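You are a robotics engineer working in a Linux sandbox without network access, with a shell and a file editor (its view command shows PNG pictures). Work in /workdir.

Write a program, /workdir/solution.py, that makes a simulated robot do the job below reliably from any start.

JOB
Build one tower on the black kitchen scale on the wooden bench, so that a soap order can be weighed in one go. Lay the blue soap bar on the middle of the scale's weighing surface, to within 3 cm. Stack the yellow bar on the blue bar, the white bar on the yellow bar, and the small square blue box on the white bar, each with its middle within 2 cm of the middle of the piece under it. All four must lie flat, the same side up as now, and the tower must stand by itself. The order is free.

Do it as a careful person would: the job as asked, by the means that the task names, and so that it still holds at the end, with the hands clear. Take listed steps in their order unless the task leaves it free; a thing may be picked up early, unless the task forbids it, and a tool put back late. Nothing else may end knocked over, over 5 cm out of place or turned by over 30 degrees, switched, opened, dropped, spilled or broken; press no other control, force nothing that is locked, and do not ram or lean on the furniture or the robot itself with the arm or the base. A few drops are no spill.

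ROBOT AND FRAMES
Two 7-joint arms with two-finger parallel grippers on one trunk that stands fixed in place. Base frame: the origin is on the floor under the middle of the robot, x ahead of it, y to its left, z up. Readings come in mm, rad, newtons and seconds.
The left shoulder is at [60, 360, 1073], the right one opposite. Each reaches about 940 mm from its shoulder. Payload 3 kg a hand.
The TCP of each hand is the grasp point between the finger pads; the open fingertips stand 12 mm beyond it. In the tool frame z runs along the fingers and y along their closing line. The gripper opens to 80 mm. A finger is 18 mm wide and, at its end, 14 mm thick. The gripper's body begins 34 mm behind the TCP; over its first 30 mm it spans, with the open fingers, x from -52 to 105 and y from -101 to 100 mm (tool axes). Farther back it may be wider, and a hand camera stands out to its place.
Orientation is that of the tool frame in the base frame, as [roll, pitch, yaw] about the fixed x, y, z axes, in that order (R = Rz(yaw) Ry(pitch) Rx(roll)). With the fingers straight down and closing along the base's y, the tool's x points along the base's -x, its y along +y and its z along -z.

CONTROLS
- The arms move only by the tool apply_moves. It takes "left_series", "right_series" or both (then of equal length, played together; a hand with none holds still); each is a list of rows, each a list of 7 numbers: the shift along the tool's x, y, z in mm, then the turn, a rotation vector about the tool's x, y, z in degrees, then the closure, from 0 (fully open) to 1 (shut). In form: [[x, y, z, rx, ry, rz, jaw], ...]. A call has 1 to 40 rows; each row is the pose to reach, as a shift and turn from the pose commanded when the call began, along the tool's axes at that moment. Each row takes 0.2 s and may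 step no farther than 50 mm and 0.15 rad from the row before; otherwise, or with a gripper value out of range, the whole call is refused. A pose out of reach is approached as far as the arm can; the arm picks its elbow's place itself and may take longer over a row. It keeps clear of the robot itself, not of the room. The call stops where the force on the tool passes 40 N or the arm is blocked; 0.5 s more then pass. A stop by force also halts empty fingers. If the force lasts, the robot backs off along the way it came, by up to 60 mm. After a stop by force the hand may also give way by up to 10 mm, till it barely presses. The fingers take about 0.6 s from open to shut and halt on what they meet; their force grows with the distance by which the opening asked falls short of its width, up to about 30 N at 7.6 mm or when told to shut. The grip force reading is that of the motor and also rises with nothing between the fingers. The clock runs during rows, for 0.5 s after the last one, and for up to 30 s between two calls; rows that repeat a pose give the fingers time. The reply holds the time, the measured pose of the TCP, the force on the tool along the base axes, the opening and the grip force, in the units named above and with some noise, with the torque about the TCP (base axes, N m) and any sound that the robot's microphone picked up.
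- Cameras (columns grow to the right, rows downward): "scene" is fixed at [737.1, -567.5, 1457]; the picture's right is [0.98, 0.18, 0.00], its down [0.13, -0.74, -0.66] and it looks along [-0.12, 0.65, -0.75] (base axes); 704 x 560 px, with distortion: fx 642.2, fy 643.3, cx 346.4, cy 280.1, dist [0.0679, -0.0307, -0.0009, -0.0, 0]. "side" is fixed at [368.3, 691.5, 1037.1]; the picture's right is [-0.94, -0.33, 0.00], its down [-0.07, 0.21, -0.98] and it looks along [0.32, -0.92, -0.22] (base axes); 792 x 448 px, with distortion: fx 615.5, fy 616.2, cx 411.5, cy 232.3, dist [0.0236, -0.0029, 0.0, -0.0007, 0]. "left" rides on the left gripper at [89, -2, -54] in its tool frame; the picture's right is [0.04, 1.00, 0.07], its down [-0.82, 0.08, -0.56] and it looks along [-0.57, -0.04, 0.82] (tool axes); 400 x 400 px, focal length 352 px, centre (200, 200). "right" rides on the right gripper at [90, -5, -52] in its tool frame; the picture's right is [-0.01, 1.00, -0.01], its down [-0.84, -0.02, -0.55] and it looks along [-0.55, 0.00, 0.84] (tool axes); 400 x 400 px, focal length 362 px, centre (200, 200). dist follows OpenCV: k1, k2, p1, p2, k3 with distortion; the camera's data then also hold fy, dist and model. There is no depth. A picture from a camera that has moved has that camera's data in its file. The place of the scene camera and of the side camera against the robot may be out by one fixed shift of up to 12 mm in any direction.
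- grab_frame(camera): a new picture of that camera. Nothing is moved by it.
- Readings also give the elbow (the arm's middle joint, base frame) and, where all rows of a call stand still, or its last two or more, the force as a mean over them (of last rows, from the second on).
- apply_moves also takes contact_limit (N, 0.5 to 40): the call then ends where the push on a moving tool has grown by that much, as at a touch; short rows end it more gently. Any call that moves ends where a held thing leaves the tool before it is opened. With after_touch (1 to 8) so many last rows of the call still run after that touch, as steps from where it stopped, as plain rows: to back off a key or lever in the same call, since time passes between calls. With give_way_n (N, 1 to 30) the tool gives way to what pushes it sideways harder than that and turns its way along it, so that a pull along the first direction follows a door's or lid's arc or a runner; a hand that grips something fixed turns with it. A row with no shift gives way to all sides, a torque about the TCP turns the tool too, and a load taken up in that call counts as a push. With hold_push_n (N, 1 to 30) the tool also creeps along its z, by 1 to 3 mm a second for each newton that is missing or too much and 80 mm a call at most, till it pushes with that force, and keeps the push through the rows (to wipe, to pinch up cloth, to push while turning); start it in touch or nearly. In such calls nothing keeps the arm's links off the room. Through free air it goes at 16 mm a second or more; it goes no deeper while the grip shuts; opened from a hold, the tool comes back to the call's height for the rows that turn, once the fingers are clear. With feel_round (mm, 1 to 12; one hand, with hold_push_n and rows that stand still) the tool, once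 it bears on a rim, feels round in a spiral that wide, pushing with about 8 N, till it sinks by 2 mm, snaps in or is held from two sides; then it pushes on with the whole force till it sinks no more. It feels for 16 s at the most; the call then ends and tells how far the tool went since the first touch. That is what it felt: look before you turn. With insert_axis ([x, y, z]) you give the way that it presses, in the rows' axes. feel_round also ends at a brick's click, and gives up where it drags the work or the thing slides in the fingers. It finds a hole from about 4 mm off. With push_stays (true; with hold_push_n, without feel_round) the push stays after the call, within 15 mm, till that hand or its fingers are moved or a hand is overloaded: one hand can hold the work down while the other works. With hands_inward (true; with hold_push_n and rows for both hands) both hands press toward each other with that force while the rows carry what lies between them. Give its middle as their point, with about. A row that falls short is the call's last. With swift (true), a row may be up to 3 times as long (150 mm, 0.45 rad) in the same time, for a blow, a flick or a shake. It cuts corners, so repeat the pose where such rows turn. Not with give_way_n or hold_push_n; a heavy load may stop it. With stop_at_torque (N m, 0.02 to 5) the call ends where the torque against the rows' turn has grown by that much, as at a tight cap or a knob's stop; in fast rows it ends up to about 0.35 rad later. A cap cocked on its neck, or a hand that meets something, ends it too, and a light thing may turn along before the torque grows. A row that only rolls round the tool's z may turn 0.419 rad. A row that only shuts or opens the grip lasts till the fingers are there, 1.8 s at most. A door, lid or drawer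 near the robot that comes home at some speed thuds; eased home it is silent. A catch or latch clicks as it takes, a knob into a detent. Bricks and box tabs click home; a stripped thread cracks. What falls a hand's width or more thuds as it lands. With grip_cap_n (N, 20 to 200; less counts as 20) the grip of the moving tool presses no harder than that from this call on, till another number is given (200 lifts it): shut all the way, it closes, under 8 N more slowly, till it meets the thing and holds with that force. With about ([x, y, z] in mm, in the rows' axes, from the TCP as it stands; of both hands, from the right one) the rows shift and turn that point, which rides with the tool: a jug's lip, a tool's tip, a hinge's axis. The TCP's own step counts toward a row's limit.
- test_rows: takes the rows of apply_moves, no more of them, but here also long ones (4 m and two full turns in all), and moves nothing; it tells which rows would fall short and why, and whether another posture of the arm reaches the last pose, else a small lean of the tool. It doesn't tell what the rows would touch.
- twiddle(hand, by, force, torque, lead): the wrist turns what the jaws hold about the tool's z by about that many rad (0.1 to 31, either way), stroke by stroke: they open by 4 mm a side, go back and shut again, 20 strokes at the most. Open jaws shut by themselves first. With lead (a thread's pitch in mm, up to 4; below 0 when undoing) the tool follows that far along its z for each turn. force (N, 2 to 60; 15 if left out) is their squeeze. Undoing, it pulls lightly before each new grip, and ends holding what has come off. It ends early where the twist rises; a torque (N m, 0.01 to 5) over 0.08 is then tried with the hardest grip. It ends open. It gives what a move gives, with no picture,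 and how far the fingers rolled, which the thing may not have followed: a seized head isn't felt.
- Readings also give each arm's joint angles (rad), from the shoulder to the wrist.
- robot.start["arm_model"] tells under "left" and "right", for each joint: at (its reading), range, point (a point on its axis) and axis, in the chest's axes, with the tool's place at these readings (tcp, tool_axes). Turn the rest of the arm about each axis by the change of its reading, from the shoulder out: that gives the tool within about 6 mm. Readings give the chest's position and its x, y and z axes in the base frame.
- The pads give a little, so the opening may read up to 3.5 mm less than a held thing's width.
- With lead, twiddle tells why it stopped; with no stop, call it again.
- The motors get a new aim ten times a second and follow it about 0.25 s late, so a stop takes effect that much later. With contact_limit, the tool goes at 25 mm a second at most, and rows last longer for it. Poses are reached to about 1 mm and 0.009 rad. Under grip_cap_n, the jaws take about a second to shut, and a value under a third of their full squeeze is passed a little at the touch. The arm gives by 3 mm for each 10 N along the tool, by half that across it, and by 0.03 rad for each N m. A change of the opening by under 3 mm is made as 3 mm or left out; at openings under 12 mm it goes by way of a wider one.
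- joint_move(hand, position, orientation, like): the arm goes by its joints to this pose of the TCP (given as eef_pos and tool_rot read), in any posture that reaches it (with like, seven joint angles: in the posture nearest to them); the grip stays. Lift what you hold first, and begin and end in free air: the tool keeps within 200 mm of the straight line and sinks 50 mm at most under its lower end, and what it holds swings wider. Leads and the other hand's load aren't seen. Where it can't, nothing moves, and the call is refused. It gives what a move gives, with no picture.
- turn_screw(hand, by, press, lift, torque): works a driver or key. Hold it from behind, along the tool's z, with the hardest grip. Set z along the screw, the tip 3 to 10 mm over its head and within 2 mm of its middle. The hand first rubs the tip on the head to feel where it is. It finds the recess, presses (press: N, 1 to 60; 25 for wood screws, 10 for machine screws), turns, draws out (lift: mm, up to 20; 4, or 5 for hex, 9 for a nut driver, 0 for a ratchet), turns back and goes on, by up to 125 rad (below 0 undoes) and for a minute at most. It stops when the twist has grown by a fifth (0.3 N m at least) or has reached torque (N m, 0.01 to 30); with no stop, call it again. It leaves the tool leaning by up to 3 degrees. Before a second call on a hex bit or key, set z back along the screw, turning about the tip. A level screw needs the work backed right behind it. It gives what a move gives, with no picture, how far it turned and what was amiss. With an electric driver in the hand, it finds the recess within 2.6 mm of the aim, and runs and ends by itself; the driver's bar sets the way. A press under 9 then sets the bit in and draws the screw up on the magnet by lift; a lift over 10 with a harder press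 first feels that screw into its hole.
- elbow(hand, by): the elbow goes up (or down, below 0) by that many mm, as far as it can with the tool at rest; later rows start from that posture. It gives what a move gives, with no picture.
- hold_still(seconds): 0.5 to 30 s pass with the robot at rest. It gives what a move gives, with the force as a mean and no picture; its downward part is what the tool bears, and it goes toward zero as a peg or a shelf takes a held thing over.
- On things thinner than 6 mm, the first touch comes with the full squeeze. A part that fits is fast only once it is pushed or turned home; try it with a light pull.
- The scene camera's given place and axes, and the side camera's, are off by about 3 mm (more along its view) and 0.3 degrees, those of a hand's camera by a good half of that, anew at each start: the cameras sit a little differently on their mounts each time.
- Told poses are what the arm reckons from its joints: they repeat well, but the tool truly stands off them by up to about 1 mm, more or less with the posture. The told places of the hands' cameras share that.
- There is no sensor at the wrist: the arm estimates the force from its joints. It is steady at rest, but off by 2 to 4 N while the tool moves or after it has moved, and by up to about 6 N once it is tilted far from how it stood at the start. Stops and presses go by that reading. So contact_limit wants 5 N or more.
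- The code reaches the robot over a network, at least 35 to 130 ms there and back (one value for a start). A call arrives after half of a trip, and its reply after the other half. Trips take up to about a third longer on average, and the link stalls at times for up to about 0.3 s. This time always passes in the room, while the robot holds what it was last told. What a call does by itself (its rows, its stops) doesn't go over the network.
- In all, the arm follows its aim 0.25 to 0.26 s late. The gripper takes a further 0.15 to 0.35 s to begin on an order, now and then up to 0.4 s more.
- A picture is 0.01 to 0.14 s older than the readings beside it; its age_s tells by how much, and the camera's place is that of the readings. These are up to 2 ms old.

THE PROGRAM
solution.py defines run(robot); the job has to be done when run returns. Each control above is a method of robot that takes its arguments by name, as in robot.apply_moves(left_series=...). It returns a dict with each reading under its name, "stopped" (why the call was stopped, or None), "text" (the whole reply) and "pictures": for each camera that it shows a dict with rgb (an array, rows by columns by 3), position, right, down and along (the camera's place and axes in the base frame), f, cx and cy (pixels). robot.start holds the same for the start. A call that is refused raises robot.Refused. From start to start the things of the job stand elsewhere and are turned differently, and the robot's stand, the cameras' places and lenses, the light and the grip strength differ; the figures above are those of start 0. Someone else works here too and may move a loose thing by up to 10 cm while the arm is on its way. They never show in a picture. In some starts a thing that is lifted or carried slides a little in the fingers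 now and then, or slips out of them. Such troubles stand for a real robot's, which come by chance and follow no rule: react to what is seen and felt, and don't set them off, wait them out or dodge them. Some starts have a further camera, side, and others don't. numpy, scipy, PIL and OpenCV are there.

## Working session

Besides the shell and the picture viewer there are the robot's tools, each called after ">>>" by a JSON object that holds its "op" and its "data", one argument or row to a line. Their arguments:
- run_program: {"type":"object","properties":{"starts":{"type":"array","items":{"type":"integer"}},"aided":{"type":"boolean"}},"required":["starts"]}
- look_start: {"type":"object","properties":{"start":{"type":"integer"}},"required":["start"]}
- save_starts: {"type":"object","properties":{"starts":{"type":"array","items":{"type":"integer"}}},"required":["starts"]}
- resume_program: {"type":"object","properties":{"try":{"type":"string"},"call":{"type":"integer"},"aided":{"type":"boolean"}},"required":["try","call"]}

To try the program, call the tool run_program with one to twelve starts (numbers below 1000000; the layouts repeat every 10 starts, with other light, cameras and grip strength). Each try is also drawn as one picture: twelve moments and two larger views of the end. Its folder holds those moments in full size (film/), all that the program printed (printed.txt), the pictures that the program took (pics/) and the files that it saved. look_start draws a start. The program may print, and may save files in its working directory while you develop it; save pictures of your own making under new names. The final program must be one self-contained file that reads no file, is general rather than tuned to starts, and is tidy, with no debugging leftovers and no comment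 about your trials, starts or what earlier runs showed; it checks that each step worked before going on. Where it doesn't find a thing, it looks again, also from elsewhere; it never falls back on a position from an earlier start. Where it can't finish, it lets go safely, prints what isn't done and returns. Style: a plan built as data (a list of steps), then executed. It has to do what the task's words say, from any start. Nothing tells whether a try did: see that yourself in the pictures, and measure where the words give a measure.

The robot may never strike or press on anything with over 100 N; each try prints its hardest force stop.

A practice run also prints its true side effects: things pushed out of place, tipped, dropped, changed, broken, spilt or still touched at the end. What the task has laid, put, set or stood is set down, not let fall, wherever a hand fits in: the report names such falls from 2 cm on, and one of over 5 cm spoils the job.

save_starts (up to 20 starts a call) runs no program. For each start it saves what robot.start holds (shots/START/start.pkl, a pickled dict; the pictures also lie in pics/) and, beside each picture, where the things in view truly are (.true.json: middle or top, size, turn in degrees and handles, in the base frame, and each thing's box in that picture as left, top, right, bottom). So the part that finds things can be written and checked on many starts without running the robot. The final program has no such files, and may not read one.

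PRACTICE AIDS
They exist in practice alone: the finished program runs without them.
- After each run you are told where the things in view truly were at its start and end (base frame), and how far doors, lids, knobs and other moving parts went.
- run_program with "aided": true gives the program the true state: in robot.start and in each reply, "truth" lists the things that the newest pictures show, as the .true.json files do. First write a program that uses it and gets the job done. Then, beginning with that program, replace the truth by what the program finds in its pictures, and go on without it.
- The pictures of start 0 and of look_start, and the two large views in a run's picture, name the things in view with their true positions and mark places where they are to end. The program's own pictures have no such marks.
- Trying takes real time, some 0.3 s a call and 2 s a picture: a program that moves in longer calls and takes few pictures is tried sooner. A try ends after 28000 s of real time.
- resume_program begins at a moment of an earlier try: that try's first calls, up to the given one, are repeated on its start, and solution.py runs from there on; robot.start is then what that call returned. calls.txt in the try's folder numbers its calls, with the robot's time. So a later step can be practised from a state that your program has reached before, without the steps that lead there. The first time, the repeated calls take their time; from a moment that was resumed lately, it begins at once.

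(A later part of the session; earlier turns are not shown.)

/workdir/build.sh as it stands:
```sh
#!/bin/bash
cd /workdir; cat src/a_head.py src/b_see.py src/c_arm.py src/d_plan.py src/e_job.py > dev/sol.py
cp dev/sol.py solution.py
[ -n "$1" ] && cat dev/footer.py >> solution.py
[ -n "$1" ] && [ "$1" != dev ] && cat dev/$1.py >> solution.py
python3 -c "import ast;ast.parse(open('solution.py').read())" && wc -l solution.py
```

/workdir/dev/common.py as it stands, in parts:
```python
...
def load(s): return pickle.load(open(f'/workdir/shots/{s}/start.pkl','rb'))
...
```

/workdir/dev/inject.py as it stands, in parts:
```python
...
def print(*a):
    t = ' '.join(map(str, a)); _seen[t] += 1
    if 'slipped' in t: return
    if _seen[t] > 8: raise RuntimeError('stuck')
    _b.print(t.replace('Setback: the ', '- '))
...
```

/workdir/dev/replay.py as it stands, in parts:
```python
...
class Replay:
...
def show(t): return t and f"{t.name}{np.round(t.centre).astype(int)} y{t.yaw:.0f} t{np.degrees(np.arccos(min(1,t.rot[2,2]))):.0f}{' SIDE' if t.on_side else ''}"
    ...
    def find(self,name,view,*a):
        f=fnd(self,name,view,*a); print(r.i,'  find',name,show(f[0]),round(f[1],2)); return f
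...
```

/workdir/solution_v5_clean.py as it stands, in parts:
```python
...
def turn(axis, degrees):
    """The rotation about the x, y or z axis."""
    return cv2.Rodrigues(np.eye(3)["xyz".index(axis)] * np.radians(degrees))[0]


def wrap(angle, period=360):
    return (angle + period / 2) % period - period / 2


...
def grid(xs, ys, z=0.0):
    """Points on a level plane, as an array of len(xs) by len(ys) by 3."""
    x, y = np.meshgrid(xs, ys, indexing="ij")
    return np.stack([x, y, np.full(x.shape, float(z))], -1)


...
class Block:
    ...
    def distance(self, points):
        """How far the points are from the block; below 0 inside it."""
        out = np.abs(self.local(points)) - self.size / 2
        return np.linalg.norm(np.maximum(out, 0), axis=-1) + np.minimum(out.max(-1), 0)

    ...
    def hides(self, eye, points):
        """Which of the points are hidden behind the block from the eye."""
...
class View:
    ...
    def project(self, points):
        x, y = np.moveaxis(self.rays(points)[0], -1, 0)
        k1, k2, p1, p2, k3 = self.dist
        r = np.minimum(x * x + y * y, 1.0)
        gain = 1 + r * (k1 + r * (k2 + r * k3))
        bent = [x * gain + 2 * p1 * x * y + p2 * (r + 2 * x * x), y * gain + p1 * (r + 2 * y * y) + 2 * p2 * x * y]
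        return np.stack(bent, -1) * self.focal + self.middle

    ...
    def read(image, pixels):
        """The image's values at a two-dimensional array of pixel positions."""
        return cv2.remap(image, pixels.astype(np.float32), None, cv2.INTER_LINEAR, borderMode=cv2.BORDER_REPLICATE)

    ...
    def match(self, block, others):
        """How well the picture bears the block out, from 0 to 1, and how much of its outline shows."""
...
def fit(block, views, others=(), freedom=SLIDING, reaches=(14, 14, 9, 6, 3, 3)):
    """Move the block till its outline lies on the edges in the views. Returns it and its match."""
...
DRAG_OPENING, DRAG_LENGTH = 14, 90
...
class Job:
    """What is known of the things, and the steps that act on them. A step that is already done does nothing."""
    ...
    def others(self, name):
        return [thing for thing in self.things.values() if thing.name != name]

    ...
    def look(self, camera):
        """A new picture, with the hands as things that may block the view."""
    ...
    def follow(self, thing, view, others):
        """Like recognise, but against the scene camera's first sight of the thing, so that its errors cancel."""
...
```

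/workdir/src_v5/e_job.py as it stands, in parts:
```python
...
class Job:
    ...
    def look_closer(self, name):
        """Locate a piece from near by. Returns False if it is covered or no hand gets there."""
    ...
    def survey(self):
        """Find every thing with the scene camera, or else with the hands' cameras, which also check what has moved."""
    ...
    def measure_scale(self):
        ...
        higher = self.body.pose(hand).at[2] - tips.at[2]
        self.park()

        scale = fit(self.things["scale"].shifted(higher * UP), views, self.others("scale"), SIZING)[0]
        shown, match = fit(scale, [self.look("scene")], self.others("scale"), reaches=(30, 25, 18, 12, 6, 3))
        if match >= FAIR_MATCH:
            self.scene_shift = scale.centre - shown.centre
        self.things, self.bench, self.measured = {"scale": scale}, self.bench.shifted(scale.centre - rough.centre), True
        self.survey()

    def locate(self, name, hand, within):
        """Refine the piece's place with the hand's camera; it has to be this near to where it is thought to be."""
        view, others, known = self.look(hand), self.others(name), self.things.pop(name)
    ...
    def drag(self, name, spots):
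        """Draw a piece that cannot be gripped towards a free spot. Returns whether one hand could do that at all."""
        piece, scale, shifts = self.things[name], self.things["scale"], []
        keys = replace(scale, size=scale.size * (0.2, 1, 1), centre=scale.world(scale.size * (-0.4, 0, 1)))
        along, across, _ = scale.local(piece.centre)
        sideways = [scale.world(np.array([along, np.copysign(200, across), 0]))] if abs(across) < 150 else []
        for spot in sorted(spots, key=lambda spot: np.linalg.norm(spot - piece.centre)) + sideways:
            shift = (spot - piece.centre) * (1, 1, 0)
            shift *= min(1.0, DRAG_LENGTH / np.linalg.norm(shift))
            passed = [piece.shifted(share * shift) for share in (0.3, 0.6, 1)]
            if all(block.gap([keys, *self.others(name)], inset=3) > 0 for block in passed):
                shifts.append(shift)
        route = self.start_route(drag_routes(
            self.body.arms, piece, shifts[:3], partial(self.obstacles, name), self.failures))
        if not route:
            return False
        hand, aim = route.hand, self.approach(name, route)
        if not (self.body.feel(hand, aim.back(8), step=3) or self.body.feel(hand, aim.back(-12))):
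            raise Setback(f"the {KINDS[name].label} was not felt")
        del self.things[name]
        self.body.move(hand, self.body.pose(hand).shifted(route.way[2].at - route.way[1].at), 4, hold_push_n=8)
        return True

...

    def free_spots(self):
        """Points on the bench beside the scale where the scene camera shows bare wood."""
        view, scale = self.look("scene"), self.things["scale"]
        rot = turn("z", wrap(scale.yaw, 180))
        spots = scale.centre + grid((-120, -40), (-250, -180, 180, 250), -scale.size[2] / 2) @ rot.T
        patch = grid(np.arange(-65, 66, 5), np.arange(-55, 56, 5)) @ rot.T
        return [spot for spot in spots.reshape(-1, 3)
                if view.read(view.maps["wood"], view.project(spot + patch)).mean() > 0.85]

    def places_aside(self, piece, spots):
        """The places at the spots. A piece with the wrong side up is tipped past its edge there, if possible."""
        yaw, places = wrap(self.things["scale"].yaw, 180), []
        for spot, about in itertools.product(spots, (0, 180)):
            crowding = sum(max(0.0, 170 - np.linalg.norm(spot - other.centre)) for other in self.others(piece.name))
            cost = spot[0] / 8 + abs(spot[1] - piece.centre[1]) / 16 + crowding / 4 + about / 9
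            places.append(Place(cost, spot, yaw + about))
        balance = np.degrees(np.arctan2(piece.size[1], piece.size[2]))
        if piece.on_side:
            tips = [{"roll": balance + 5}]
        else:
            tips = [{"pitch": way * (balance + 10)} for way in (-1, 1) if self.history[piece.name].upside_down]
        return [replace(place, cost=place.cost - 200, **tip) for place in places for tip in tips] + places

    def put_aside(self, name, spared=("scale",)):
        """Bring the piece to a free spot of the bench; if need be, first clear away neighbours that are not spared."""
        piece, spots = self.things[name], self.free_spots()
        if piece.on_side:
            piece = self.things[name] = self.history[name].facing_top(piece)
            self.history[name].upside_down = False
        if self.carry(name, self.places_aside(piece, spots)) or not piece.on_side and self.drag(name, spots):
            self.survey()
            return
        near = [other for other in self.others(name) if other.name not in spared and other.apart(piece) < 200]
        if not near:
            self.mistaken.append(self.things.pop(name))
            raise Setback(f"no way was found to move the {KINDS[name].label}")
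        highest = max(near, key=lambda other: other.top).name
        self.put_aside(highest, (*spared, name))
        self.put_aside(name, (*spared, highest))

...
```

```bash
cd /workdir && cat src/c_arm.py src/d_plan.py
```

```text
# ---------------------------------------------------------------------------- hands and arms

HANDS = ("left", "right")
FULL_OPENING = 80.0
CAMERA = np.array([90.0, 0.0, -53.0])
# The space in front of the robot that is searched until the bench has been found.
WORK_AREA = Block("bench", np.array([600.0, 900.0, 20.0]), np.array([780.0, 0.0, 740.0]), np.eye(3))


@dataclass(frozen=True, eq=False)
class Pose:
    """The place of the TCP and the tool's axes."""
    at: np.ndarray
    rot: np.ndarray

    @staticmethod
    def holding(held, block):
        """The pose that brings a block, given in the tool's frame, to where the other block is."""
        rot = block.rot @ held.rot.T
        return Pose(block.centre - rot @ held.centre, rot)

    @staticmethod
    def touching(point, rot):
        """The pose in which the fingertips' lower edges are level with the point and either side of it."""
        return Pose(point - rot @ [-9 * np.sign(rot[2, 0]), 0, 12], rot)

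    def shifted(self, by):
        return Pose(self.at + by, self.rot)

    def back(self, distance):
        return self.shifted(-distance * self.rot[:, 2])

    def at_height(self, z):
        return self.shifted((z - self.at[2]) * UP)

    def turn_to(self, other):
        """The rotation vector, in degrees about the tool's axes, that leads to the other pose."""
        return Rotation.from_matrix(self.rot.T @ other.rot).as_rotvec(degrees=True)

    def towards(self, other, step, angle):
        """Evenly spaced poses on the straight way to the other pose."""
        shift, twist = other.at - self.at, self.turn_to(other)
        count = int(max(np.linalg.norm(shift) / step, np.linalg.norm(twist) / angle)) + 1
        return [Pose(self.at + share * shift, self.rot @ cv2.Rodrigues(np.radians(share * twist))[0])
                for share in np.arange(1, count + 1) / count]

    def inside(self, block):
        """The block in the tool's frame."""
        return replace(block, centre=(block.centre - self.at) @ self.rot, rot=self.rot.T @ block.rot)

    def outside(self, block):
        """The block, given in the tool's frame, in the base frame."""
        return replace(block, centre=self.rot @ block.centre + self.at, rot=self.rot @ block.rot)


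def attitude(heading, lean):
    """Fingers down and leaning towards the heading, with the camera on that side, where it looks straight down."""
    return turn("z", heading) @ turn("y", -lean) @ np.diag([1.0, -1.0, -1.0])


def hand_parts(opening):
    """Fingers, gripper, wrist and camera as blocks in the tool's frame."""
    spans = [((-22, -102, -46), (22, 102, -34)), ((-32, -102, -95), (32, 102, -46)),
             ((-53, -25, -95), (-30, 25, -46)), ((-50, -50, -260), (50, 50, -95)),
             ((30, -12, -92), (80, 12, -68)), ((80, -22, -92), (124, 22, -48))]
    for side in (-1, 1):
        pad = side * opening / 2
        spans += [((-9, pad, -8), (9, pad + side * 14, 12)), ((-11, pad, -34), (11, pad + side * 26, -8))]
    return [Block("hand", np.abs(np.subtract(b, a)), np.add(a, b) / 2, np.eye(3)) for a, b in spans]


@lru_cache(maxsize=None)
def hand_points(opening):
    """Points that fill the hand, in the tool's frame."""
    return np.vstack([part.filling() for part in hand_parts(opening)])


def hand_is_clear(poses, opening, obstacles):
    points = np.vstack([hand_points(opening) @ pose.rot.T + pose.at for pose in poses])
    return all(block.distance(points).min() > 2 for block in obstacles)


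class Arm:
    """An arm's kinematics, to tell beforehand whether it can follow a way."""

    # The arm waits low, high or drawn in, whichever hides least from the scene camera; the elbow swings in or out.
    READY = np.array([[-0.08, -0.42, 0.0, 2.64, 0.0, 0.92, -3.1],
                      [-0.08, -0.5, 0.0, 2.06, 0.0, 1.59, -3.1],
                      [0.18, -0.58, 0.32, 2.74, 0.21, 0.97, -2.69]])
    SWING = np.array([1.0, 0.0, -1.0, 0.0, -0.55, 0.0, 0.44])

    def __init__(self, model, chest, axes, eye):
        self.zero, self.limits = np.array(model["at"]), np.array(model["range"])
        self.points, self.axes = np.array(model["point"]) @ axes + chest, np.array(model["axis"]) @ axes
        self.axes /= np.linalg.norm(self.axes, axis=1, keepdims=True)
        self.tool = Pose(np.array(model["tcp"]) @ axes + chest, (np.array(model["tool_axes"]) @ axes).T)
        area = WORK_AREA.world(grid(np.linspace(-0.4, 0.3, 15), np.linspace(-0.42, 0.42, 25), 1.0) * WORK_AREA.size)
        hidden = [np.any([block.hides(eye, area) for block in self.blocks(joints)], 0).mean() for joints in self.READY]
        waiting = self.READY[np.argmin(np.maximum(hidden, 0.03))]
        self.ready = self.forward(waiting)[0]
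        self.postures = [self.solve(waiting + swing * self.SWING, self.ready, 5)[0]
                         for swing in (0, 0.25, -0.25, 0.5, -0.5, -0.75, 0.75)]

    def forward(self, joints):
        """The tool's pose, the joints' places and the Jacobian (in m and rad)."""
        rot, shift, points, axes = np.eye(3), np.zeros(3), [], []
        for point, axis, angle in zip(self.points, self.axes, joints - self.zero):
            points.append(rot @ point + shift)
            axes.append(rot @ axis)
            swing = cv2.Rodrigues(axes[-1] * angle)[0]
            rot, shift = swing @ rot, swing @ (shift - points[-1]) + points[-1]
        pose, points = Pose(rot @ self.tool.at + shift, rot @ self.tool.rot), np.array(points)
        return pose, points, np.hstack([np.cross(axes, pose.at - points) / 1000, axes]).T

    def blocks(self, joints, opening=FULL_OPENING):
        """The upper arm, the forearm and the hand as blocks."""
        pose, points, _ = self.forward(joints)
        links = [Block("arm", np.array([np.linalg.norm(b - a) + 130, 140, 140]), (a + b) / 2,
                       np.linalg.svd([b - a])[2].T) for a, b in points[[[1, 3], [3, 5]]]]
        return links + [pose.outside(part.widened(6)) for part in hand_parts(opening)]

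    def solve(self, joints, aim, rounds):
        """The nearest joint angles for the aim, the joints' places, and the strain, which is 1 or less at ease."""
        for _ in range(rounds):
            pose, points, jacobian = self.forward(joints)
            miss = np.concatenate([(aim.at - pose.at) / 1000, cv2.Rodrigues(aim.rot @ pose.rot.T)[0].ravel()])
            joints = joints + jacobian.T @ np.linalg.solve(jacobian @ jacobian.T + 1e-5 * np.eye(6), miss)
        margin = max(1e-3, np.minimum(joints - self.limits[:, 0], self.limits[:, 1] - joints).min())
        agility = max(1e-3, np.linalg.svd(jacobian, compute_uv=False)[-1])
        return joints, points, max(0.3 / margin, 0.07 / agility, np.linalg.norm(miss) / 0.015)

    def reaches(self, pose):
        """Whether the wrist can get near enough to the pose with the elbow still bent."""
        shoulder, elbow, wrist = self.points[[1, 3, 5]]
        off = (wrist - self.tool.at) @ self.tool.rot
        to = (shoulder - pose.at) @ pose.rot
        stretch = np.hypot(np.hypot(*to[:2]) - np.hypot(*off[:2]), to[2] - off[2])
        return stretch < np.linalg.norm(elbow - shoulder) + np.linalg.norm(wrist - elbow) - 5

    def strain(self, joints, way, obstacles, limit):
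        """The worst strain on the way from the ready pose; infinite past the limit or if the forearm meets a thing."""
        worst, forearm = 0.0, []
        for start, end in zip([self.ready, *way], way):
            for aim in start.towards(end, 40, 8):
                joints, points, strain = self.solve(joints, aim, 2)
                worst = max(worst, strain)
                if worst > limit:
                    return np.inf
                forearm += [points[5], points[6], (points[3] + 2 * points[5]) / 3]
        return worst if all(block.distance(np.array(forearm)).min() > 70 for block in obstacles) else np.inf


class Setback(Exception):
    """Something is not as expected, so the job has to take stock."""


class Body:
    """The two hands, moved on straight ways, with the newest readings."""

    def __init__(self, robot):
        self.robot, self.state = robot, robot.start
        chest, axes = np.array(self.state["chest position"]), np.array(self.state["chest axes"])
        eye = np.array(self.state["pictures"]["scene"]["position"])
        self.arms = {hand: Arm(self.state["arm_model"][hand], chest, axes, eye) for hand in HANDS}
        self.closure, self.held_width = dict.fromkeys(HANDS, 0.0), dict.fromkeys(HANDS)

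    def call(self, control, **arguments):
        try:
            self.state = control(**arguments)
        except self.robot.Refused as refusal:
            raise Setback(f"a move was refused: {refusal}") from refusal

    def pose(self, hand):
        rot = Rotation.from_euler("xyz", self.state[f"{hand}_tool_rot"]).as_matrix()
        return Pose(np.array(self.state[f"{hand}_eef_pos"], float), rot)

    def gap(self, hand):
        return self.state[f"{hand}_finger_gap"]

    def joints(self, hand):
        return np.array(self.state[f"{hand}_joint angles"])

    def holds(self, hand):
        return self.held_width[hand] is not None and self.gap(hand) > self.held_width[hand] - 10

    def is_at(self, hand, aim):
        pose = self.pose(hand)
        return np.linalg.norm(pose.at - aim.at) < 5 and np.linalg.norm(pose.turn_to(aim)) < 3

    def move(self, hand, aim, step=30, **options):
        """Move towards the aim by so many mm a row. Returns why the move was stopped, or None."""
        path, loaded = self.pose(hand).towards(aim, step, 6), self.holds(hand)
        for first in range(0, len(path), 40):
            here = self.pose(hand)
            rows = [[*((pose.at - here.at) @ here.rot), *here.turn_to(pose), self.closure[hand]]
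                    for pose in path[first:first + 40]]
            self.call(self.robot.apply_moves, **{f"{hand}_series": np.array(rows).tolist()}, **options)
            stopped = self.state["stopped"]
            if loaded and stopped and self.state[f"{hand}_gripper_force"] < 5:
                self.call(self.robot.hold_still, seconds=0.5)
            if loaded and not self.holds(hand):
                raise Setback("the piece slipped out of the fingers")
            if stopped:
                return stopped
        return None

    def go(self, hand, aim, step=30):
        """Move through free air, and make sure that the hand arrives."""
        stopped = self.move(hand, aim, step)
        if not self.is_at(hand, aim):
            raise Setback(f"the {hand} hand did not arrive: {stopped or 'it fell short'}")

    def feel(self, hand, aim, step=1.5, force=6):
        """Creep towards the aim. Returns whether something was touched; a touch counts if it repeats."""
        last = None
        for _ in range(8):
            if not self.move(hand, aim, step, contact_limit=force):
                return False
            here = self.pose(hand).at
            if last is not None and np.linalg.norm(here - last) < 1.5:
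                break
            last = here
        return True

    def set_opening(self, hand, opening, **options):
        self.closure[hand], self.held_width[hand] = float(np.clip(1 - opening / FULL_OPENING, 0, 1)), None
        row = [0.0] * 6 + [self.closure[hand]]
        self.call(self.robot.apply_moves, **{f"{hand}_series": [row] * 3}, **options)

    def grip(self, hand, width, force):
        """Shut the fingers. Returns whether they hold something of this width."""
        self.set_opening(hand, 0, grip_cap_n=force)
        if abs(self.gap(hand) - width) < 8:
            self.held_width[hand] = self.gap(hand)
        return self.holds(hand)

    def take_posture(self, hand, joints):
        """At the ready pose or near it, bring the arm into this posture."""
        ready = self.arms[hand].ready
        if np.abs(self.joints(hand) - joints).max() > 0.04:
            self.call(self.robot.joint_move, hand=hand, position=ready.at.tolist(), like=joints.tolist(),
                      orientation=Rotation.from_matrix(ready.rot).as_euler("xyz").tolist())

    def park(self, hand, free_height):
        """Draw the hand back along its fingers to the free height and bring it to the ready pose."""
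        arm, pose = self.arms[hand], self.pose(hand)
        if self.is_at(hand, arm.ready):
            return
        free = pose.back(max(0.0, free_height - pose.at[2]) / -pose.rot[2, 2])
        for _ in range(2):
            if not self.is_at(hand, free):
                self.move(hand, free, 20)
        heading = np.degrees(np.arctan2(pose.rot[1, 0], pose.rot[0, 0]))
        self.move(hand, Pose(arm.ready.at, attitude(heading, 0)), 40)
        self.take_posture(hand, arm.postures[0])


# ---------------------------------------------------------------------------- choosing a way

HIGH_LOOK, LOW_LOOK, RETREAT = 170, 60, 110
CARRY_CLEARANCE = 20
DRAG_OPENING, DRAG_LENGTH = 14, 90
LEANS = (20, 15, 25, 10, 30, 35, 40, 45, 0, -10, -20, -30)
WORST_STRAIN = 3.5


@dataclass(frozen=True)
class Grip:
    """How a hand takes a piece: its turn and lean on it, the TCP's height and offset, and the room kept from others."""
    hand: str
    quarter: int
    lean: float
    height: float
    along: float
    opening: float
    room: float

    def pose(self, piece):
        piece = piece.turned(self.quarter)
        at = piece.world(np.array([self.along, 0, self.height - piece.size[2] / 2]))
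        return Pose(at, piece.rot @ attitude(0, self.lean))

    def manner(self, piece):
        return piece.name, self.hand, round(wrap(piece.yaw + self.quarter) / 45), self.lean


@dataclass(frozen=True, eq=False)
class Place:
    """Where a piece could be set down: the point under its middle, the hand's heading, and how the piece is tipped."""
    cost: float
    point: np.ndarray
    heading: float
    roll: float = 0.0
    pitch: float = 0.0

    def goal(self, piece, quarter):
        rot = turn("z", self.heading) @ turn("y", self.pitch) @ turn("z", -quarter) @ turn("x", self.roll)
        piece = replace(piece, centre=self.point, rot=rot)
        return piece.shifted(piece.height / 2 * UP)


@dataclass(frozen=True, eq=False)
class Route:
    """The poses that a hand passes from its ready pose on, and the posture to begin in."""
    cost: float
    hand: str
    way: list
    opening: float = FULL_OPENING
    manner: tuple = ()
    posture: np.ndarray = None


def easiest(routes, arms, obstacles):
    """Of the routes, given by rising cost, the best once the arm's strain is added; None if none can be followed."""
    best = None
    for route in routes:
        if best and route.cost >= best.cost:
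            break
        arm = arms[route.hand]
        for posture in arm.postures:
            limit = min(WORST_STRAIN, 0.8 + (best.cost - route.cost) / 15) if best else WORST_STRAIN
            strain = arm.strain(posture, route.way, obstacles, limit)
            if strain < limit:
                best = replace(route, cost=route.cost + 15 * max(0.0, strain - 0.8), posture=posture)
    return best


def side_cost(arm, point):
    """Each hand prefers its own side."""
    return abs(point[1] - arm.ready.at[1]) / 30


def look_routes(arms, point, distances):
    """The routes that bring a hand to these distances from the point, by rising cost."""
    routes = []
    for (hand, arm), lean, heading in itertools.product(arms.items(), LEANS[:7], (0, -25, 25)):
        way = [Pose(point, attitude(heading, lean)).back(distance) for distance in distances]
        if all(map(arm.reaches, way)):
            routes.append(Route(abs(lean - 20) + abs(heading) / 3 + side_cost(arm, point), hand, way))
    return sorted(routes, key=lambda route: route.cost)


def can_approach(pose, opening, piece, obstacles):
    """Whether the hand can come to the pose along its fingers, with the piece in sight of its camera."""
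    poses = [pose.back(distance) for distance in (0, 30, LOW_LOOK, HIGH_LOOK)]
    eye = poses[-1].at + pose.rot @ CAMERA
    return not any(block.hides(eye, piece.centre) for block in obstacles) and hand_is_clear(poses, opening, obstacles)


def grips(arms, piece, failures):
    """The ways to take the piece that are within reach, with their costs."""
    lowest = min(22.0, piece.size[2] - 2)
    heights = [lowest + higher for higher in (0, 4, 8, 13, 21, 28) if lowest + higher <= piece.size[2] + 4]
    for hand, quarter, lean, height, along, (play, room) in itertools.product(
            HANDS, range(0, 360, piece.symmetry), LEANS, heights, (0, -0.18, 0.18, -0.33, 0.33),
            ((25, 6), (16, 4), (11, 0))):
        opening = min(FULL_OPENING, round(piece.size[1]) + play)
        grip = Grip(hand, quarter, lean, height, along * piece.size[0], opening, room)
        if arms[hand].reaches(grip.pose(piece)):
            awkward = 0.8 * abs(lean - 20) + 0.15 * abs(wrap(piece.yaw + quarter)) + side_cost(arms[hand], piece.centre)
            unsure = 2 * (height - lowest) + 100 * abs(along) + (25 - play) + 12 * failures[grip.manner(piece)]
            yield awkward + unsure, grip


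def transfer_routes(arms, piece, places, obstacles, carry_level, failures):
    """The routes that carry the piece to one of the places with the hand clear, by rising cost.

    The obstacles are a function of the hand and of the room to be kept.
    """
    pairs = itertools.product(grips(arms, piece, failures), places)
    clear, offered = {}, set()
    for (cost, grip), place in sorted(pairs, key=lambda pair: pair[0][0] + pair[1].cost):
        if clear.get(grip) is False or (grip.manner(piece), place) in offered:
            continue
        take, things = grip.pose(piece), obstacles(grip.hand, grip.room)
        if grip not in clear:
            clear[grip] = (can_approach(take, grip.opening, piece, things)
                           and hand_is_clear([take], grip.opening, [piece]))
        put = grip.pose(place.goal(piece, grip.quarter))
        poses = [put.back(distance) for distance in (0, 30, RETREAT)]
        if clear[grip] and arms[grip.hand].reaches(put) and hand_is_clear(poses, grip.opening, things):
            offered.add((grip.manner(piece), place))
            hanging = max(take.at[2] - piece.foot, put.at[2] - place.point[2])
            level = max(carry_level, piece.foot + CARRY_CLEARANCE) + hanging
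            way = [take.back(HIGH_LOOK), take, take.at_height(level), put.at_height(level), put, put.back(RETREAT)]
            yield Route(cost + place.cost, grip.hand, way, grip.opening, grip.manner(piece))


def drag_routes(arms, piece, shifts, obstacles, failures):
    """The routes that set the fingertips on the piece and draw it by one of the shifts, by rising cost."""
    routes = []
    for (rank, shift), (hand, arm), heading, lean, along in itertools.product(
            enumerate(shifts), arms.items(), range(-120, 121, 30), (0, 20, 35, 50), (0, -0.3, 0.3)):
        touch = Pose.touching(piece.world(piece.size * (along, 0, 0.5)), attitude(heading, lean))
        way = [touch.back(HIGH_LOOK), touch, touch.shifted(shift), touch.shifted(shift).back(RETREAT)]
        manner = piece.name, hand, heading, lean, along
        cost = 5 * rank + 0.15 * abs(heading) + 0.5 * abs(lean - 20) + 60 * abs(along) + side_cost(arm, piece.centre)
        if arm.reaches(touch):
            routes.append(Route(cost + 12 * failures[manner], hand, way, DRAG_OPENING, manner))
    for route in sorted(routes, key=lambda route: route.cost):
        way, things = route.way, obstacles(route.hand, 3)
        if can_approach(way[1], DRAG_OPENING, piece, things) and hand_is_clear(way[2:], DRAG_OPENING, things):
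            yield route
```

```bash
cd /workdir && cat dev/footer.py dev/replay.py dev/common.py; ls runs/023_start9195 runs/023_start9195/pics | head -60; head -50 runs/023_start9195/calls.txt | cut -c1-200
```

```text
# dev only
import pickle as _pk, time as _t, traceback as _tb
_run = run
class _Proxy:
    def __init__(s, r): s._r = r; s.start = r.start; s.Refused = r.Refused; s.log = [('start', {}, r.start)]
    def __getattr__(s, n):
        def f(**k):
            try: r = getattr(s._r, n)(**k)
            except s._r.Refused as e:
                s.log.append((n, k, str(e))); raise
            s.log.append((n, k, r if n == 'grab_frame' else {a: b for a, b in r.items() if a != 'pictures'})); return r
        return f
def run(robot):
    p = _Proxy(robot); t = _t.process_time()
    try: _run(p)
    except Exception: print(_tb.format_exc()[-700:])
    finally:
        _pk.dump(p.log, open('log.pkl', 'wb')); print('cpu', round(_t.process_time() - t), 'calls', len(p.log))
import sys,pickle,glob,numpy as np
from ev3 import *
import sol
class End(Exception): pass
class Replay:
    class Refused(Exception): pass
    def __init__(s,start,upto=None):
        p=sorted(glob.glob(f'/workdir/runs/*{start}/log.pkl' if '_' in str(start) else f'/workdir/runs/*_start{start}/log.pkl'))[-1]; s.L=pickle.load(open(p,'rb')); s.start=s.L[0][2]; s.i=0; s.upto=upto or len(s.L)-1
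    def __getattr__(s,n):
        def f(**k):
            if s.i>=s.upto: raise End()
            s.i+=1; m,kk,r=s.L[s.i]
            if m!=n: raise End(f'diverged at {s.i}: {m} vs {n}')
            if isinstance(r,str): raise s.Refused(r)
            key=[q for q in k if 'series' in q]
            if key and key[0] in kk and k[key[0]][-1][6]==1 and kk[key[0]][-1][6]==0:
                s.i+=1; r=dict(s.L[s.i][2],stopped='dropped')
                while s.L[s.i+1][0]=='grab_frame': s.i+=1
            return r
        return f
def show(t): return t and f"{t.name}{np.round(t.centre).astype(int)} y{t.yaw:.0f} t{np.degrees(np.arccos(min(1,t.rot[2,2]))):.0f}{' SIDE' if t.on_side else ''}"
def replay(start,upto=None,talk=False):
    r=Replay(start,upto); J=[]; init=sol.Job.__init__; loc=sol.Job.locate; fnd=sol.Job.find
    def grab(self,robot): init(self,robot); J.append(self)
    def locate(self,name,hand,within):
        k=self.things[name]
        try: return loc(self,name,hand,within)
        except sol.Setback:
            T=r.L[r.i][2].get('truth',[]); T=T['things'] if isinstance(T,dict) else T
            print(r.i,'locate',show(k),'->',show(self.things.get(name)),[(*map(int,t['centre']),int(t['tilt'])) for t in T if 'soap' in t['name'] or 'blue box' in t['name']]); raise
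    def find(self,name,view,*a):
        f=fnd(self,name,view,*a); print(r.i,'  find',name,show(f[0]),round(f[1],2)); return f
    sol.Job.__init__=grab
    if talk: sol.Job.locate=locate; sol.Job.find=find
    try: sol.run(r)
    except End as e: print('end',r.i,e)
    sol.Job.__init__=init; sol.Job.locate=loc; sol.Job.find=fnd
    return J[0],r
if __name__=='__main__':
    j,r=replay(sys.argv[1],int(sys.argv[2]) if len(sys.argv)>2 else None,True)
    for n,t in j.things.items(): print(show(t),t.size)
import pickle, json, numpy as np, cv2
def load(s): return pickle.load(open(f'/workdir/shots/{s}/start.pkl','rb'))
def truth(s):
    T=json.load(open(f'/workdir/shots/{s}/pics/000_scene.true.json'))['things']
    bars=[t for t in T if t['name']=='laundry soap bar']
    out=dict(zip(['blue','yellow','white'],bars))
    for t in T:
        if t['name']=='laundry blue box': out['box']=t
        if t['name']=='kitchen scale': out['scale']=t
        if t['name']=='kitchen scale pan': out['pan']=t
    return out
def project(c,P):
    d=np.asarray(P,float)-c['position']
    z=d@c['along']; x=d@c['right']/z; y=d@c['down']/z
    if 'dist' in c:
        k1,k2,p1,p2,k3=c['dist']; r=x*x+y*y; g=1+r*(k1+r*(k2+r*k3))
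        x,y=x*g+2*p1*x*y+p2*(r+2*x*x), y*g+p1*(r+2*y*y)+2*p2*x*y
    return np.stack([c['f']*x+c['cx'],c.get('fy',c['f'])*y+c['cy']],-1)
import glob
def corners(t,shrink=0):
    s=np.array(t['size'])/2-shrink; a=np.radians(t['yaw']); R=np.array([[np.cos(a),-np.sin(a),0],[np.sin(a),np.cos(a),0],[0,0,1]])
    return np.array([[i,j,k] for i in(-1,1) for j in(-1,1) for k in(-1,1)])*s@R.T+t['centre']
def dataset(pattern=('002','004','005'),starts=True):
    out=[]
    if starts:
      for p in sorted(glob.glob('/workdir/shots/*'),key=lambda p:int(p.split('/')[-1])):
        s=int(p.split('/')[-1]); d=load(s); t=truth(s)
        if 'scale' not in t: t['scale']=dict(centre=[t['pan']['top'][0]-18*np.cos(np.radians(t['pan']['yaw']+90)),t['pan']['top'][1]-18*np.sin(np.radians(t['pan']['yaw']+90)),t['pan']['top'][2]-9],size=[170,220,18],yaw=t['pan']['yaw'],foot_top_z=[t['pan']['top'][2]-18,t['pan']['top'][2]])
        for c in d['pictures']: out.append(dict(run=f's{s}',tag='start',cam=c,pic=d['pictures'][c],W=t,state=d))
    for p in sorted(glob.glob('/workdir/runs/*/log.pkl')):
        if p.split('/')[-2][:3] not in pattern: continue
        for tag,c,r in pickle.load(open(p,'rb')):
            if 'all' not in r: continue
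            t=r['all']
            if 'scale' not in t: t['scale']=dict(centre=[t['pan']['top'][0]-18*np.cos(np.radians(t['pan']['yaw']+90)),t['pan']['top'][1]-18*np.sin(np.radians(t['pan']['yaw']+90)),t['pan']['top'][2]-9],size=[170,220,18],yaw=t['pan']['yaw'],foot_top_z=[t['pan']['top'][2]-18,t['pan']['top'][2]])
            out.append(dict(run=p.split('/')[-2],tag=tag,cam=c,pic=r['pictures'][c],W=t,state=r['state']))
    return out
def tmask(pic,t,shrink=0):
    m=np.zeros(pic['rgb'].shape[:2],np.uint8); C=corners(t,shrink)
    if ((C-pic['position'])@pic['along']).min()<5: return m>0
    cv2.fillConvexPoly(m,cv2.convexHull(project(pic,C).astype(np.int32)),1); return m>0
runs/023_start9195:
calls.txt
film
film.png
pics
printed.txt
solution.py

runs/023_start9195/pics:
000_left.json
000_left.png
000_right.json
000_right.png
000_scene.json
000_scene.png
000_side.json
000_side.png
007_scene.json
007_scene.png
011_right.json
011_right.png
013_right.json
013_right.png
024_scene.json
024_scene.png
025_scene.json
025_scene.png
030_right.json
030_right.png
032_right.json
032_right.png
037_scene.json
037_scene.png
038_scene.json
038_scene.png
039_scene.json
039_scene.png
040_scene.json
040_scene.png
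044_right.json
044_right.png
051_right.json
051_right.png
054_scene.json
054_scene.png
055_scene.json
055_scene.png
056_scene.json
056_scene.png
060_right.json
060_right.png
066_right.json
066_right.png
070_scene.json
070_scene.png
071_scene.json
071_scene.png
072_scene.json
072_scene.png
076_right.json
1 2.0 s apply_moves
2 6.9 s joint_move
3 8.2 s apply_moves
4 13.0 s joint_move
5 13.1 s grab_frame
6 19.7 s joint_move
7 22.9 s apply_moves
8 22.9 s grab_frame
9 24.3 s apply_moves
10 24.3 s grab_frame
11 26.3 s apply_moves
12 27.9 s apply_moves
13 32.3 s apply_moves
14 34.0 s apply_moves
15 35.2 s apply_moves
16 38.4 s apply_moves
17 40.1 s joint_move
18 40.3 s grab_frame
19 40.5 s grab_frame
20 45.5 s joint_move
21 47.4 s apply_moves
22 50.0 s apply_moves
23 50.0 s grab_frame
24 51.4 s apply_moves
25 51.5 s grab_frame
26 52.7 s apply_moves
27 55.1 s apply_moves
28 56.2 s joint_move
29 56.3 s grab_frame
30 56.6 s grab_frame
31 56.9 s grab_frame
32 57.2 s grab_frame
33 61.2 s joint_move
34 65.0 s apply_moves
35 65.0 s grab_frame
36 69.1 s apply_moves
37 70.9 s joint_move
38 72.0 s joint_move
39 76.0 s apply_moves
40 76.0 s grab_frame
41 79.7 s apply_moves
42 80.8 s joint_move
43 80.9 s grab_frame
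44 81.2 s grab_frame
45 81.4 s grab_frame
46 85.3 s joint_move
47 89.1 s apply_moves
48 89.2 s grab_frame
49 93.2 s apply_moves
50 95.1 s joint_move
```

```bash
cd /workdir && echo "ROUNDS = 3" > dev/short.py && ./build.sh short
```

```text
1411 solution.py
```

>>> {"op": "run_program", "data": {
  "starts": [9195],
  "aided": true
}}

```text
start 9195: the program ran to its end; ended at 181 s after 108 calls; force stops 0; side effects: none; picture: runs/024_start9195/film.png
truly, at the start (base frame, mm): laundry soap bar middle [684.0, -254.0, 768.0], turned -179.0 degrees; kitchen scale pan top [800.0, -45.0, 768.0], turned -89.0 degrees; laundry soap bar middle [685.0, 148.0, 768.0], turned -179.0 degrees; laundry soap bar middle [848.0, -238.0, 768.0], turned -149.0 degrees; laundry blue box middle [668.0, 236.0, 760.0], turned 78.0 degrees; kitchen scale tare button middle [697.0, -101.0, 769.0], slid to -0.0 (shut 0.0, open 2.0); kitchen scale middle [782.0, -45.0, 759.0], turned -89.0 degrees
truly, at the end (base frame, mm): laundry soap bar middle [802.0, -46.0, 786.0], turned -179.0 degrees; kitchen scale pan top [800.0, -45.0, 768.0], turned -89.0 degrees; laundry soap bar middle [801.0, -48.0, 822.0], turned -179.0 degrees; laundry soap bar middle [800.0, -50.0, 858.0], turned -179.0 degrees; laundry blue box middle [800.0, -51.0, 886.0], turned 91.0 degrees; kitchen scale tare button middle [697.0, -101.0, 769.0], slid to -0.0 (shut 0.0, open 2.0)
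truly, parts that move: kitchen scale tare button slides from 0 (shut) to 2 (open) mm: -0 at the start, -0 to -0 on the way, -0 at the end; laundry light switch turns from -8 (shut) to 8 (open) degrees: 8 at the start, 8 to 8 on the way, 8 at the end
The blue bar lies 2 mm from its place on the kitchen scale.
The yellow bar lies 1 mm from its place on the blue bar.
The white bar lies 3 mm from its place on the yellow bar.
The blue box lies 3 mm from its place on the white bar.
cpu 11 calls 109
```

```bash
cd /workdir && cat runs/023_start9195/pics/032_right.json; echo; cat > dev/r9195.py <<'E'
import json,glob,pickle,numpy as np,cv2
from replay import *
def pic(p):
    d=json.load(open(p[:-4]+'.json')); d['rgb']=cv2.imread(p)[...,::-1].copy(); return d
P=[p for p in sorted(glob.glob('/workdir/runs/023_start9195/pics/*.png')) if '/000_' not in p]
r=Replay('024_start9195',25); k=0
for i in range(1,26):
    if r.L[i][0]=='grab_frame':
        c=r.L[i][1]['camera']; assert c in P[k]; r.L[i][2]['pictures'][c]=pic(P[k]); k+=1
j=sol.Job(r)
try:
    for s in sol.PLAN: s.action(j,*s.arguments)
except sol.Setback as e: print(r.i,e)
for t in j.things.values(): print(show(t),t.size)
j.body.state=r.L[17][2]
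class M:
    Refused=Exception
    def grab_frame(s,camera): return {'pictures':{camera:pic('/workdir/runs/023_start9195/pics/037_scene.png')}}
j.robot=M(); j.park=lambda:None
v=j.look('scene')
for n,t in j.things.items(): print(n,show(j.follow(t,v,j.others(n))),v.match(t,j.others(n)), sol.fit(t,[v],j.others(n),reaches=(7,5,3,3))[1])
print(show(j.find('blue',v)[0]),j.find('blue',v)[1])
scale=j.things['scale']; rot=sol.turn('z',sol.wrap(scale.yaw,180))
spots=scale.centre+sol.grid((-120,-40),(-250,-180,180,250),-9)@rot.T
patch=sol.grid(np.arange(-65,66,5),np.arange(-55,56,5))@rot.T
for s in spots.reshape(-1,3): print(np.round(s),v.read(v.maps['wood'],v.project(s+patch)).mean())
im=pic('/workdir/runs/023_start9195/pics/037_scene.png')['rgb'][...,::-1].copy()
for s in spots.reshape(-1,3): cv2.polylines(im,[cv2.convexHull(v.project((s+patch).reshape(-1,3)).astype(np.int32))],True,(0,255,0),1)
cv2.imwrite('z.png',np.hstack([im,cv2.cvtColor((v.maps['wood']*255).astype(np.uint8),cv2.COLOR_GRAY2BGR)]))
E
cd dev && python3 r9195.py
```

```text
{"position": [726.7, -256.7, 906.3], "right": [-0.0197, -0.998, 0.0612], "down": [-0.9636, 0.0353, 0.2652], "along": [-0.2669, -0.0537, -0.9622], "f": 381.1, "cx": 200.0, "cy": 200.0, "age_s": 0.114}
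25 the blue bar is not where it was expected
scale[783 -46 758] y1 t0 [219.82 167.47  18.  ]
yellow[685 145 767] y1 t0 [100.  55.  36.]
white[ 846 -238  767] y30 t0 [100.  55.  36.]
box[668 231 759] y-14 t0 [45. 45. 20.]
blue[ 683 -302  777] y1 t0 SIDE [100.  36.  55.]
scale scale[783 -46 758] y1 t0 (0.925, np.float64(1.0)) 0.9416666666666667
yellow yellow[685 145 767] y1 t0 (1.0, np.float64(1.0)) 1.0
white white[ 846 -238  767] y30 t0 (1.0, np.float64(1.0)) 1.0
box box[668 231 759] y-14 t0 (0.9591836734693877, np.float64(0.8166666666666667)) 0.96
blue blue[ 683 -302  777] y1 t0 SIDE (0.26666666666666666, np.float64(1.0)) 0.6583333333333333
blue[ 685 -307  767] y1 t0 1.0
[ 665. -297.  749.] 0.5153247
[ 665. -227.  749.] 0.8386988
[660. 133. 749.] 0.55986255
[660. 203. 749.] 0.44228658
[ 745. -296.  749.] 0.6538314
[ 745. -226.  749.] 0.8412062
[740. 134. 749.] 0.66918063
[740. 204. 749.] 0.62431
```

View /workdir/dev/z.png

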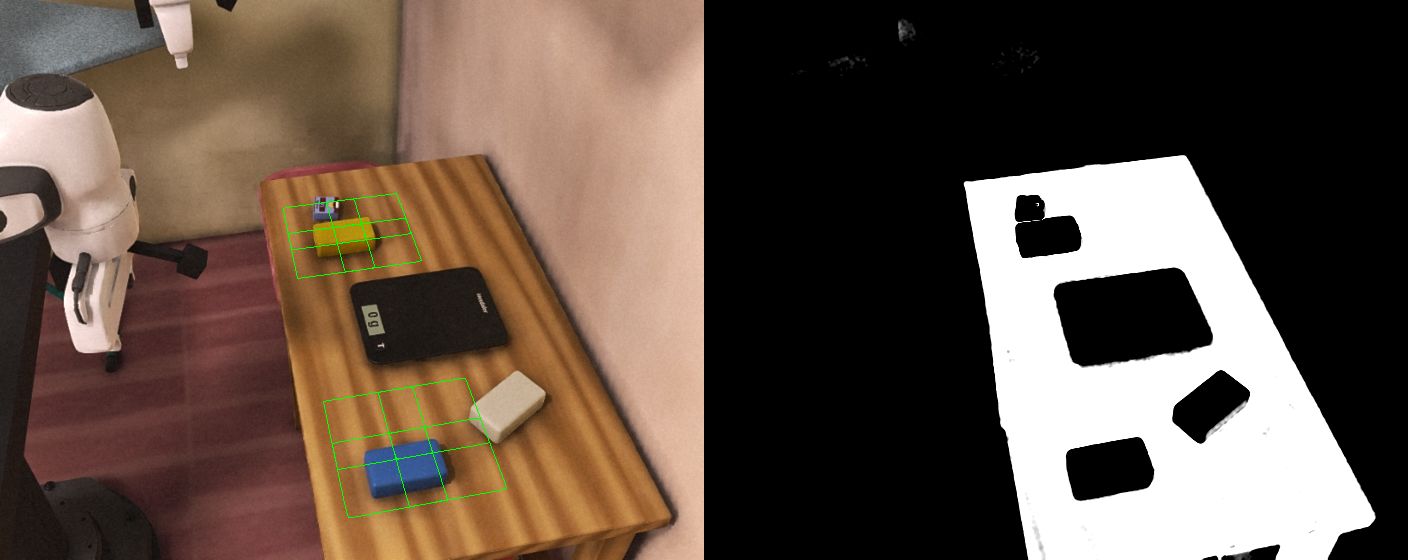

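```bash
cd /workdir && python3 - <<'E'
p='src/e_job.py'; s=open(p).read()
old=s[s.index('    def free_spots(self):'):s.index('    def places_aside(')]
new='''    def free_spots(self, piece):
        """Points on the bench beside the scale where the scene camera shows only bare wood or the piece itself."""
        view, scale = self.look("scene"), self.things["scale"]
        rot, across = turn("z", wrap(scale.yaw, 180)), np.arange(170, 321, 50)
        spots = scale.centre + grid((-120, -60, 0, 60), (*-across, *across), -scale.size[2] / 2) @ rot.T
        patch = grid(np.arange(-65, 66, 5), np.arange(-50, 51, 5)) @ rot.T

        def is_free(points):
            bare = np.maximum(view.read(view.maps["wood"], view.project(points)), piece.hides(view.eye, points))
            return bare.mean() > 0.9 and all(other.distance(points).min() > 5 for other in self.others(piece.name))

        return [spot for spot in spots.reshape(-1, 3) if is_free(spot + patch)]

'''
s=s.replace(old,new)
s=s.replace('''        piece, spots = self.things[name], self.free_spots()
''','''        piece = self.things[name]
        spots = self.free_spots(piece)
''')
s=s.replace('''            self.survey()
            return
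        near = [''','''            self.survey()
            return
        self.look_closer(name)
        near = [''')
s=s.replace('''            shift = (spot - piece.centre) * (1, 1, 0)
            shift *= min(1.0, DRAG_LENGTH / np.linalg.norm(shift))
''','''            shift = (spot - piece.centre) * (1, 1, 0)
            if np.linalg.norm(shift) < DRAG_LENGTH / 2:
                continue
            shift *= min(1.0, DRAG_LENGTH / np.linalg.norm(shift))
''')
open(p,'w').write(s)
E
./build.sh dev; sed -n 1,60p dev/ev3.py; cat dev/inject.py; ls runs | awk -F_ '{print $1}' | uniq -c | tr '\n' ' '; ls runs/*/log.pkl | wc -l
```

```text
1418 solution.py
from common import *
import time,sys
from sol import *
np.set_printoptions(precision=2,suppress=True,linewidth=170)
def blk(n,t): return Block(n,np.array(KINDS[n].size,float),np.array(t['centre'],float),turn('z',wrap(t['yaw']+(90 if n=='scale' else 0),180)))
class Mock:
    class Refused(Exception): pass
    def __init__(s,start): s.start=start
    def grab_frame(s,camera): return {'pictures':{camera:s.pic}}
def draw(pic,v,blocks,name,text):
    im=pic['rgb'][...,::-1].copy(); m=cv2.cvtColor((v.maps[name]*255).astype(np.uint8),cv2.COLOR_GRAY2BGR)
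    for b,c in blocks:
        for p in v.project(v.outline(b,())[0]): cv2.circle(im,tuple(np.round(p).astype(int)),1,c,-1)
    if im.shape[1]>400:
        c=np.clip(v.project(blocks[0][0].centre).astype(int),100,[604,460]); im,m=[a[c[1]-100:c[1]+100,c[0]-100:c[0]+100] for a in(im,m)]
    im=np.hstack([cv2.resize(a,(250,250)) for a in(im,m)]); cv2.putText(im,text,(3,12),0,.45,(0,255,0)); return im
def sheet(ims,n=4,f='z.png'):
    while len(ims)%n: ims.append(ims[0]*0)
    cv2.imwrite('/workdir/dev/'+f,np.vstack([np.hstack(ims[i:i+n]) for i in range(0,len(ims),n)]))
if __name__=='__main__':
  E=[];t0=time.time()
  for d in dataset():
    if d['cam']!='scene' or d['tag'] not in('start','park'): continue
    m=Mock(load(0)); m.pic=d['pic']; j=Job(m); j.body.state=d['state']; v=j.look('scene'); j.find_missing(v)
    B={n:blk(n,d['W'][n]) for n in KINDS}
    if 'scale' not in j.things: print(d['run'],'no scale'); continue
    sh=B['scale'].centre-j.things['scale'].centre
    e=[np.linalg.norm(j.things[n].centre+sh-B[n].centre) if n in j.things else 999 for n in list(KINDS)[1:]]
    E.append([*sh,*e])
    if max(e)>9 or np.abs(sh).max()>22 or abs(wrap(j.things['scale'].yaw-B['scale'].yaw))>3: print(d['run'],sh,np.array(e),wrap(j.things['scale'].yaw-B['scale'].yaw))
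  print(len(E),np.percentile(E,[0,50,90,100],axis=0),time.time()-t0)

# dev only: let pieces fall during the carry, to practise recovery
_rng = np.random.default_rng(int(_t.time() * 1000) % 100000)
_drops = Counter()
_plain = _Proxy.__getattr__
_carry = Job.carry
def _named(self, name, *a, **k):
    global _name
    _name = name if len(a) > 1 else 'blue'
    return _carry(self, name, *a, **k)
Job.carry = _named

def _faulty(s, n):
    f = _plain(s, n)
    if n != 'apply_moves': return f
    def g(**k):
        key = 'left_series' if 'left_series' in k else 'right_series'; h = key[:-7]; rows = k[key]
        last = [r for _, _, r in s.log if isinstance(r, dict) and h + '_tool_rot' in r][-1]
        d = Rotation.from_euler('xyz', last[h + '_tool_rot']).as_matrix() @ rows[-1][:3]
        if len(k) == 1 and rows[0][6] == 1 and last[h + '_finger_gap'] > 15 and np.hypot(*d[:2]) > 40 and _drops[_name] < _LIMIT[_name]:
            _drops[_name] += 1
            cut = max(0, len(rows) - int(_rng.integers(4, 9)))
            rows = [[*r[:6], 1.0 if i < cut else 0.0] for i, r in enumerate(rows[:cut + 4])]
            f(**{key: rows}); r = dict(f(**{key: [[0.] * 6 + [1.]] * 3})); r['stopped'] = 'dropped'
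            for cam in ('scene', 'side'):
                T = _plain(s, 'grab_frame')(camera=cam).get('truth', []); T = [t for t in (T['things'] if isinstance(T, dict) else T) if 'soap' in t['name'] or 'box' in t['name']]
                if len(T) == 4: break
            print('DROP', _name, np.round(r[h + '_eef_pos']), len(s.log), [(*map(int, t['centre']), t['tilt']) for t in T if t['tilt'] > 2])
            return r
        return f(**k)
    return g
_Proxy.__getattr__ = _faulty
_LIMIT = dict(blue=0, yellow=1, white=1, box=3)

import builtins as _b
_seen = Counter()
def print(*a):
    t = ' '.join(map(str, a)); _seen[t] += 1
    if 'slipped' in t: return
    if _seen[t] > 8: raise RuntimeError('stuck')
    _b.print(t.replace('Setback: the ', '- '))
_drag = Job.drag
def _told(self, name, spots):
    _b.print('drag', name, np.round(self.things[name].centre)); return _drag(self, name, spots)
Job.drag = _told

_check = Job.check_tower
def _end(self, layers):
    _check(self, layers); T = self.robot.grab_frame(camera='scene').get('truth', [])
    _b.print('TILTS', [t['tilt'] for t in (T['things'] if isinstance(T, dict) else T) if 'tilt' in t])
PLAN[-1] = Step(_end, (LAYERS,))

_unmoved = Job.check_unmoved
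def _veto(self, name, load):
    if name == 'scale':
        self.history[name].doubted = True; raise Setback('the veto')
    _unmoved(self, name, load)
Job.check_unmoved = _veto
      1 002      12 003       1 004      12 005       1 007      12 008      12 013       4 014       4 015       6 016      10 017       4 018       1 019      10 020      12 021       3 022      12 023       1 024 83
```

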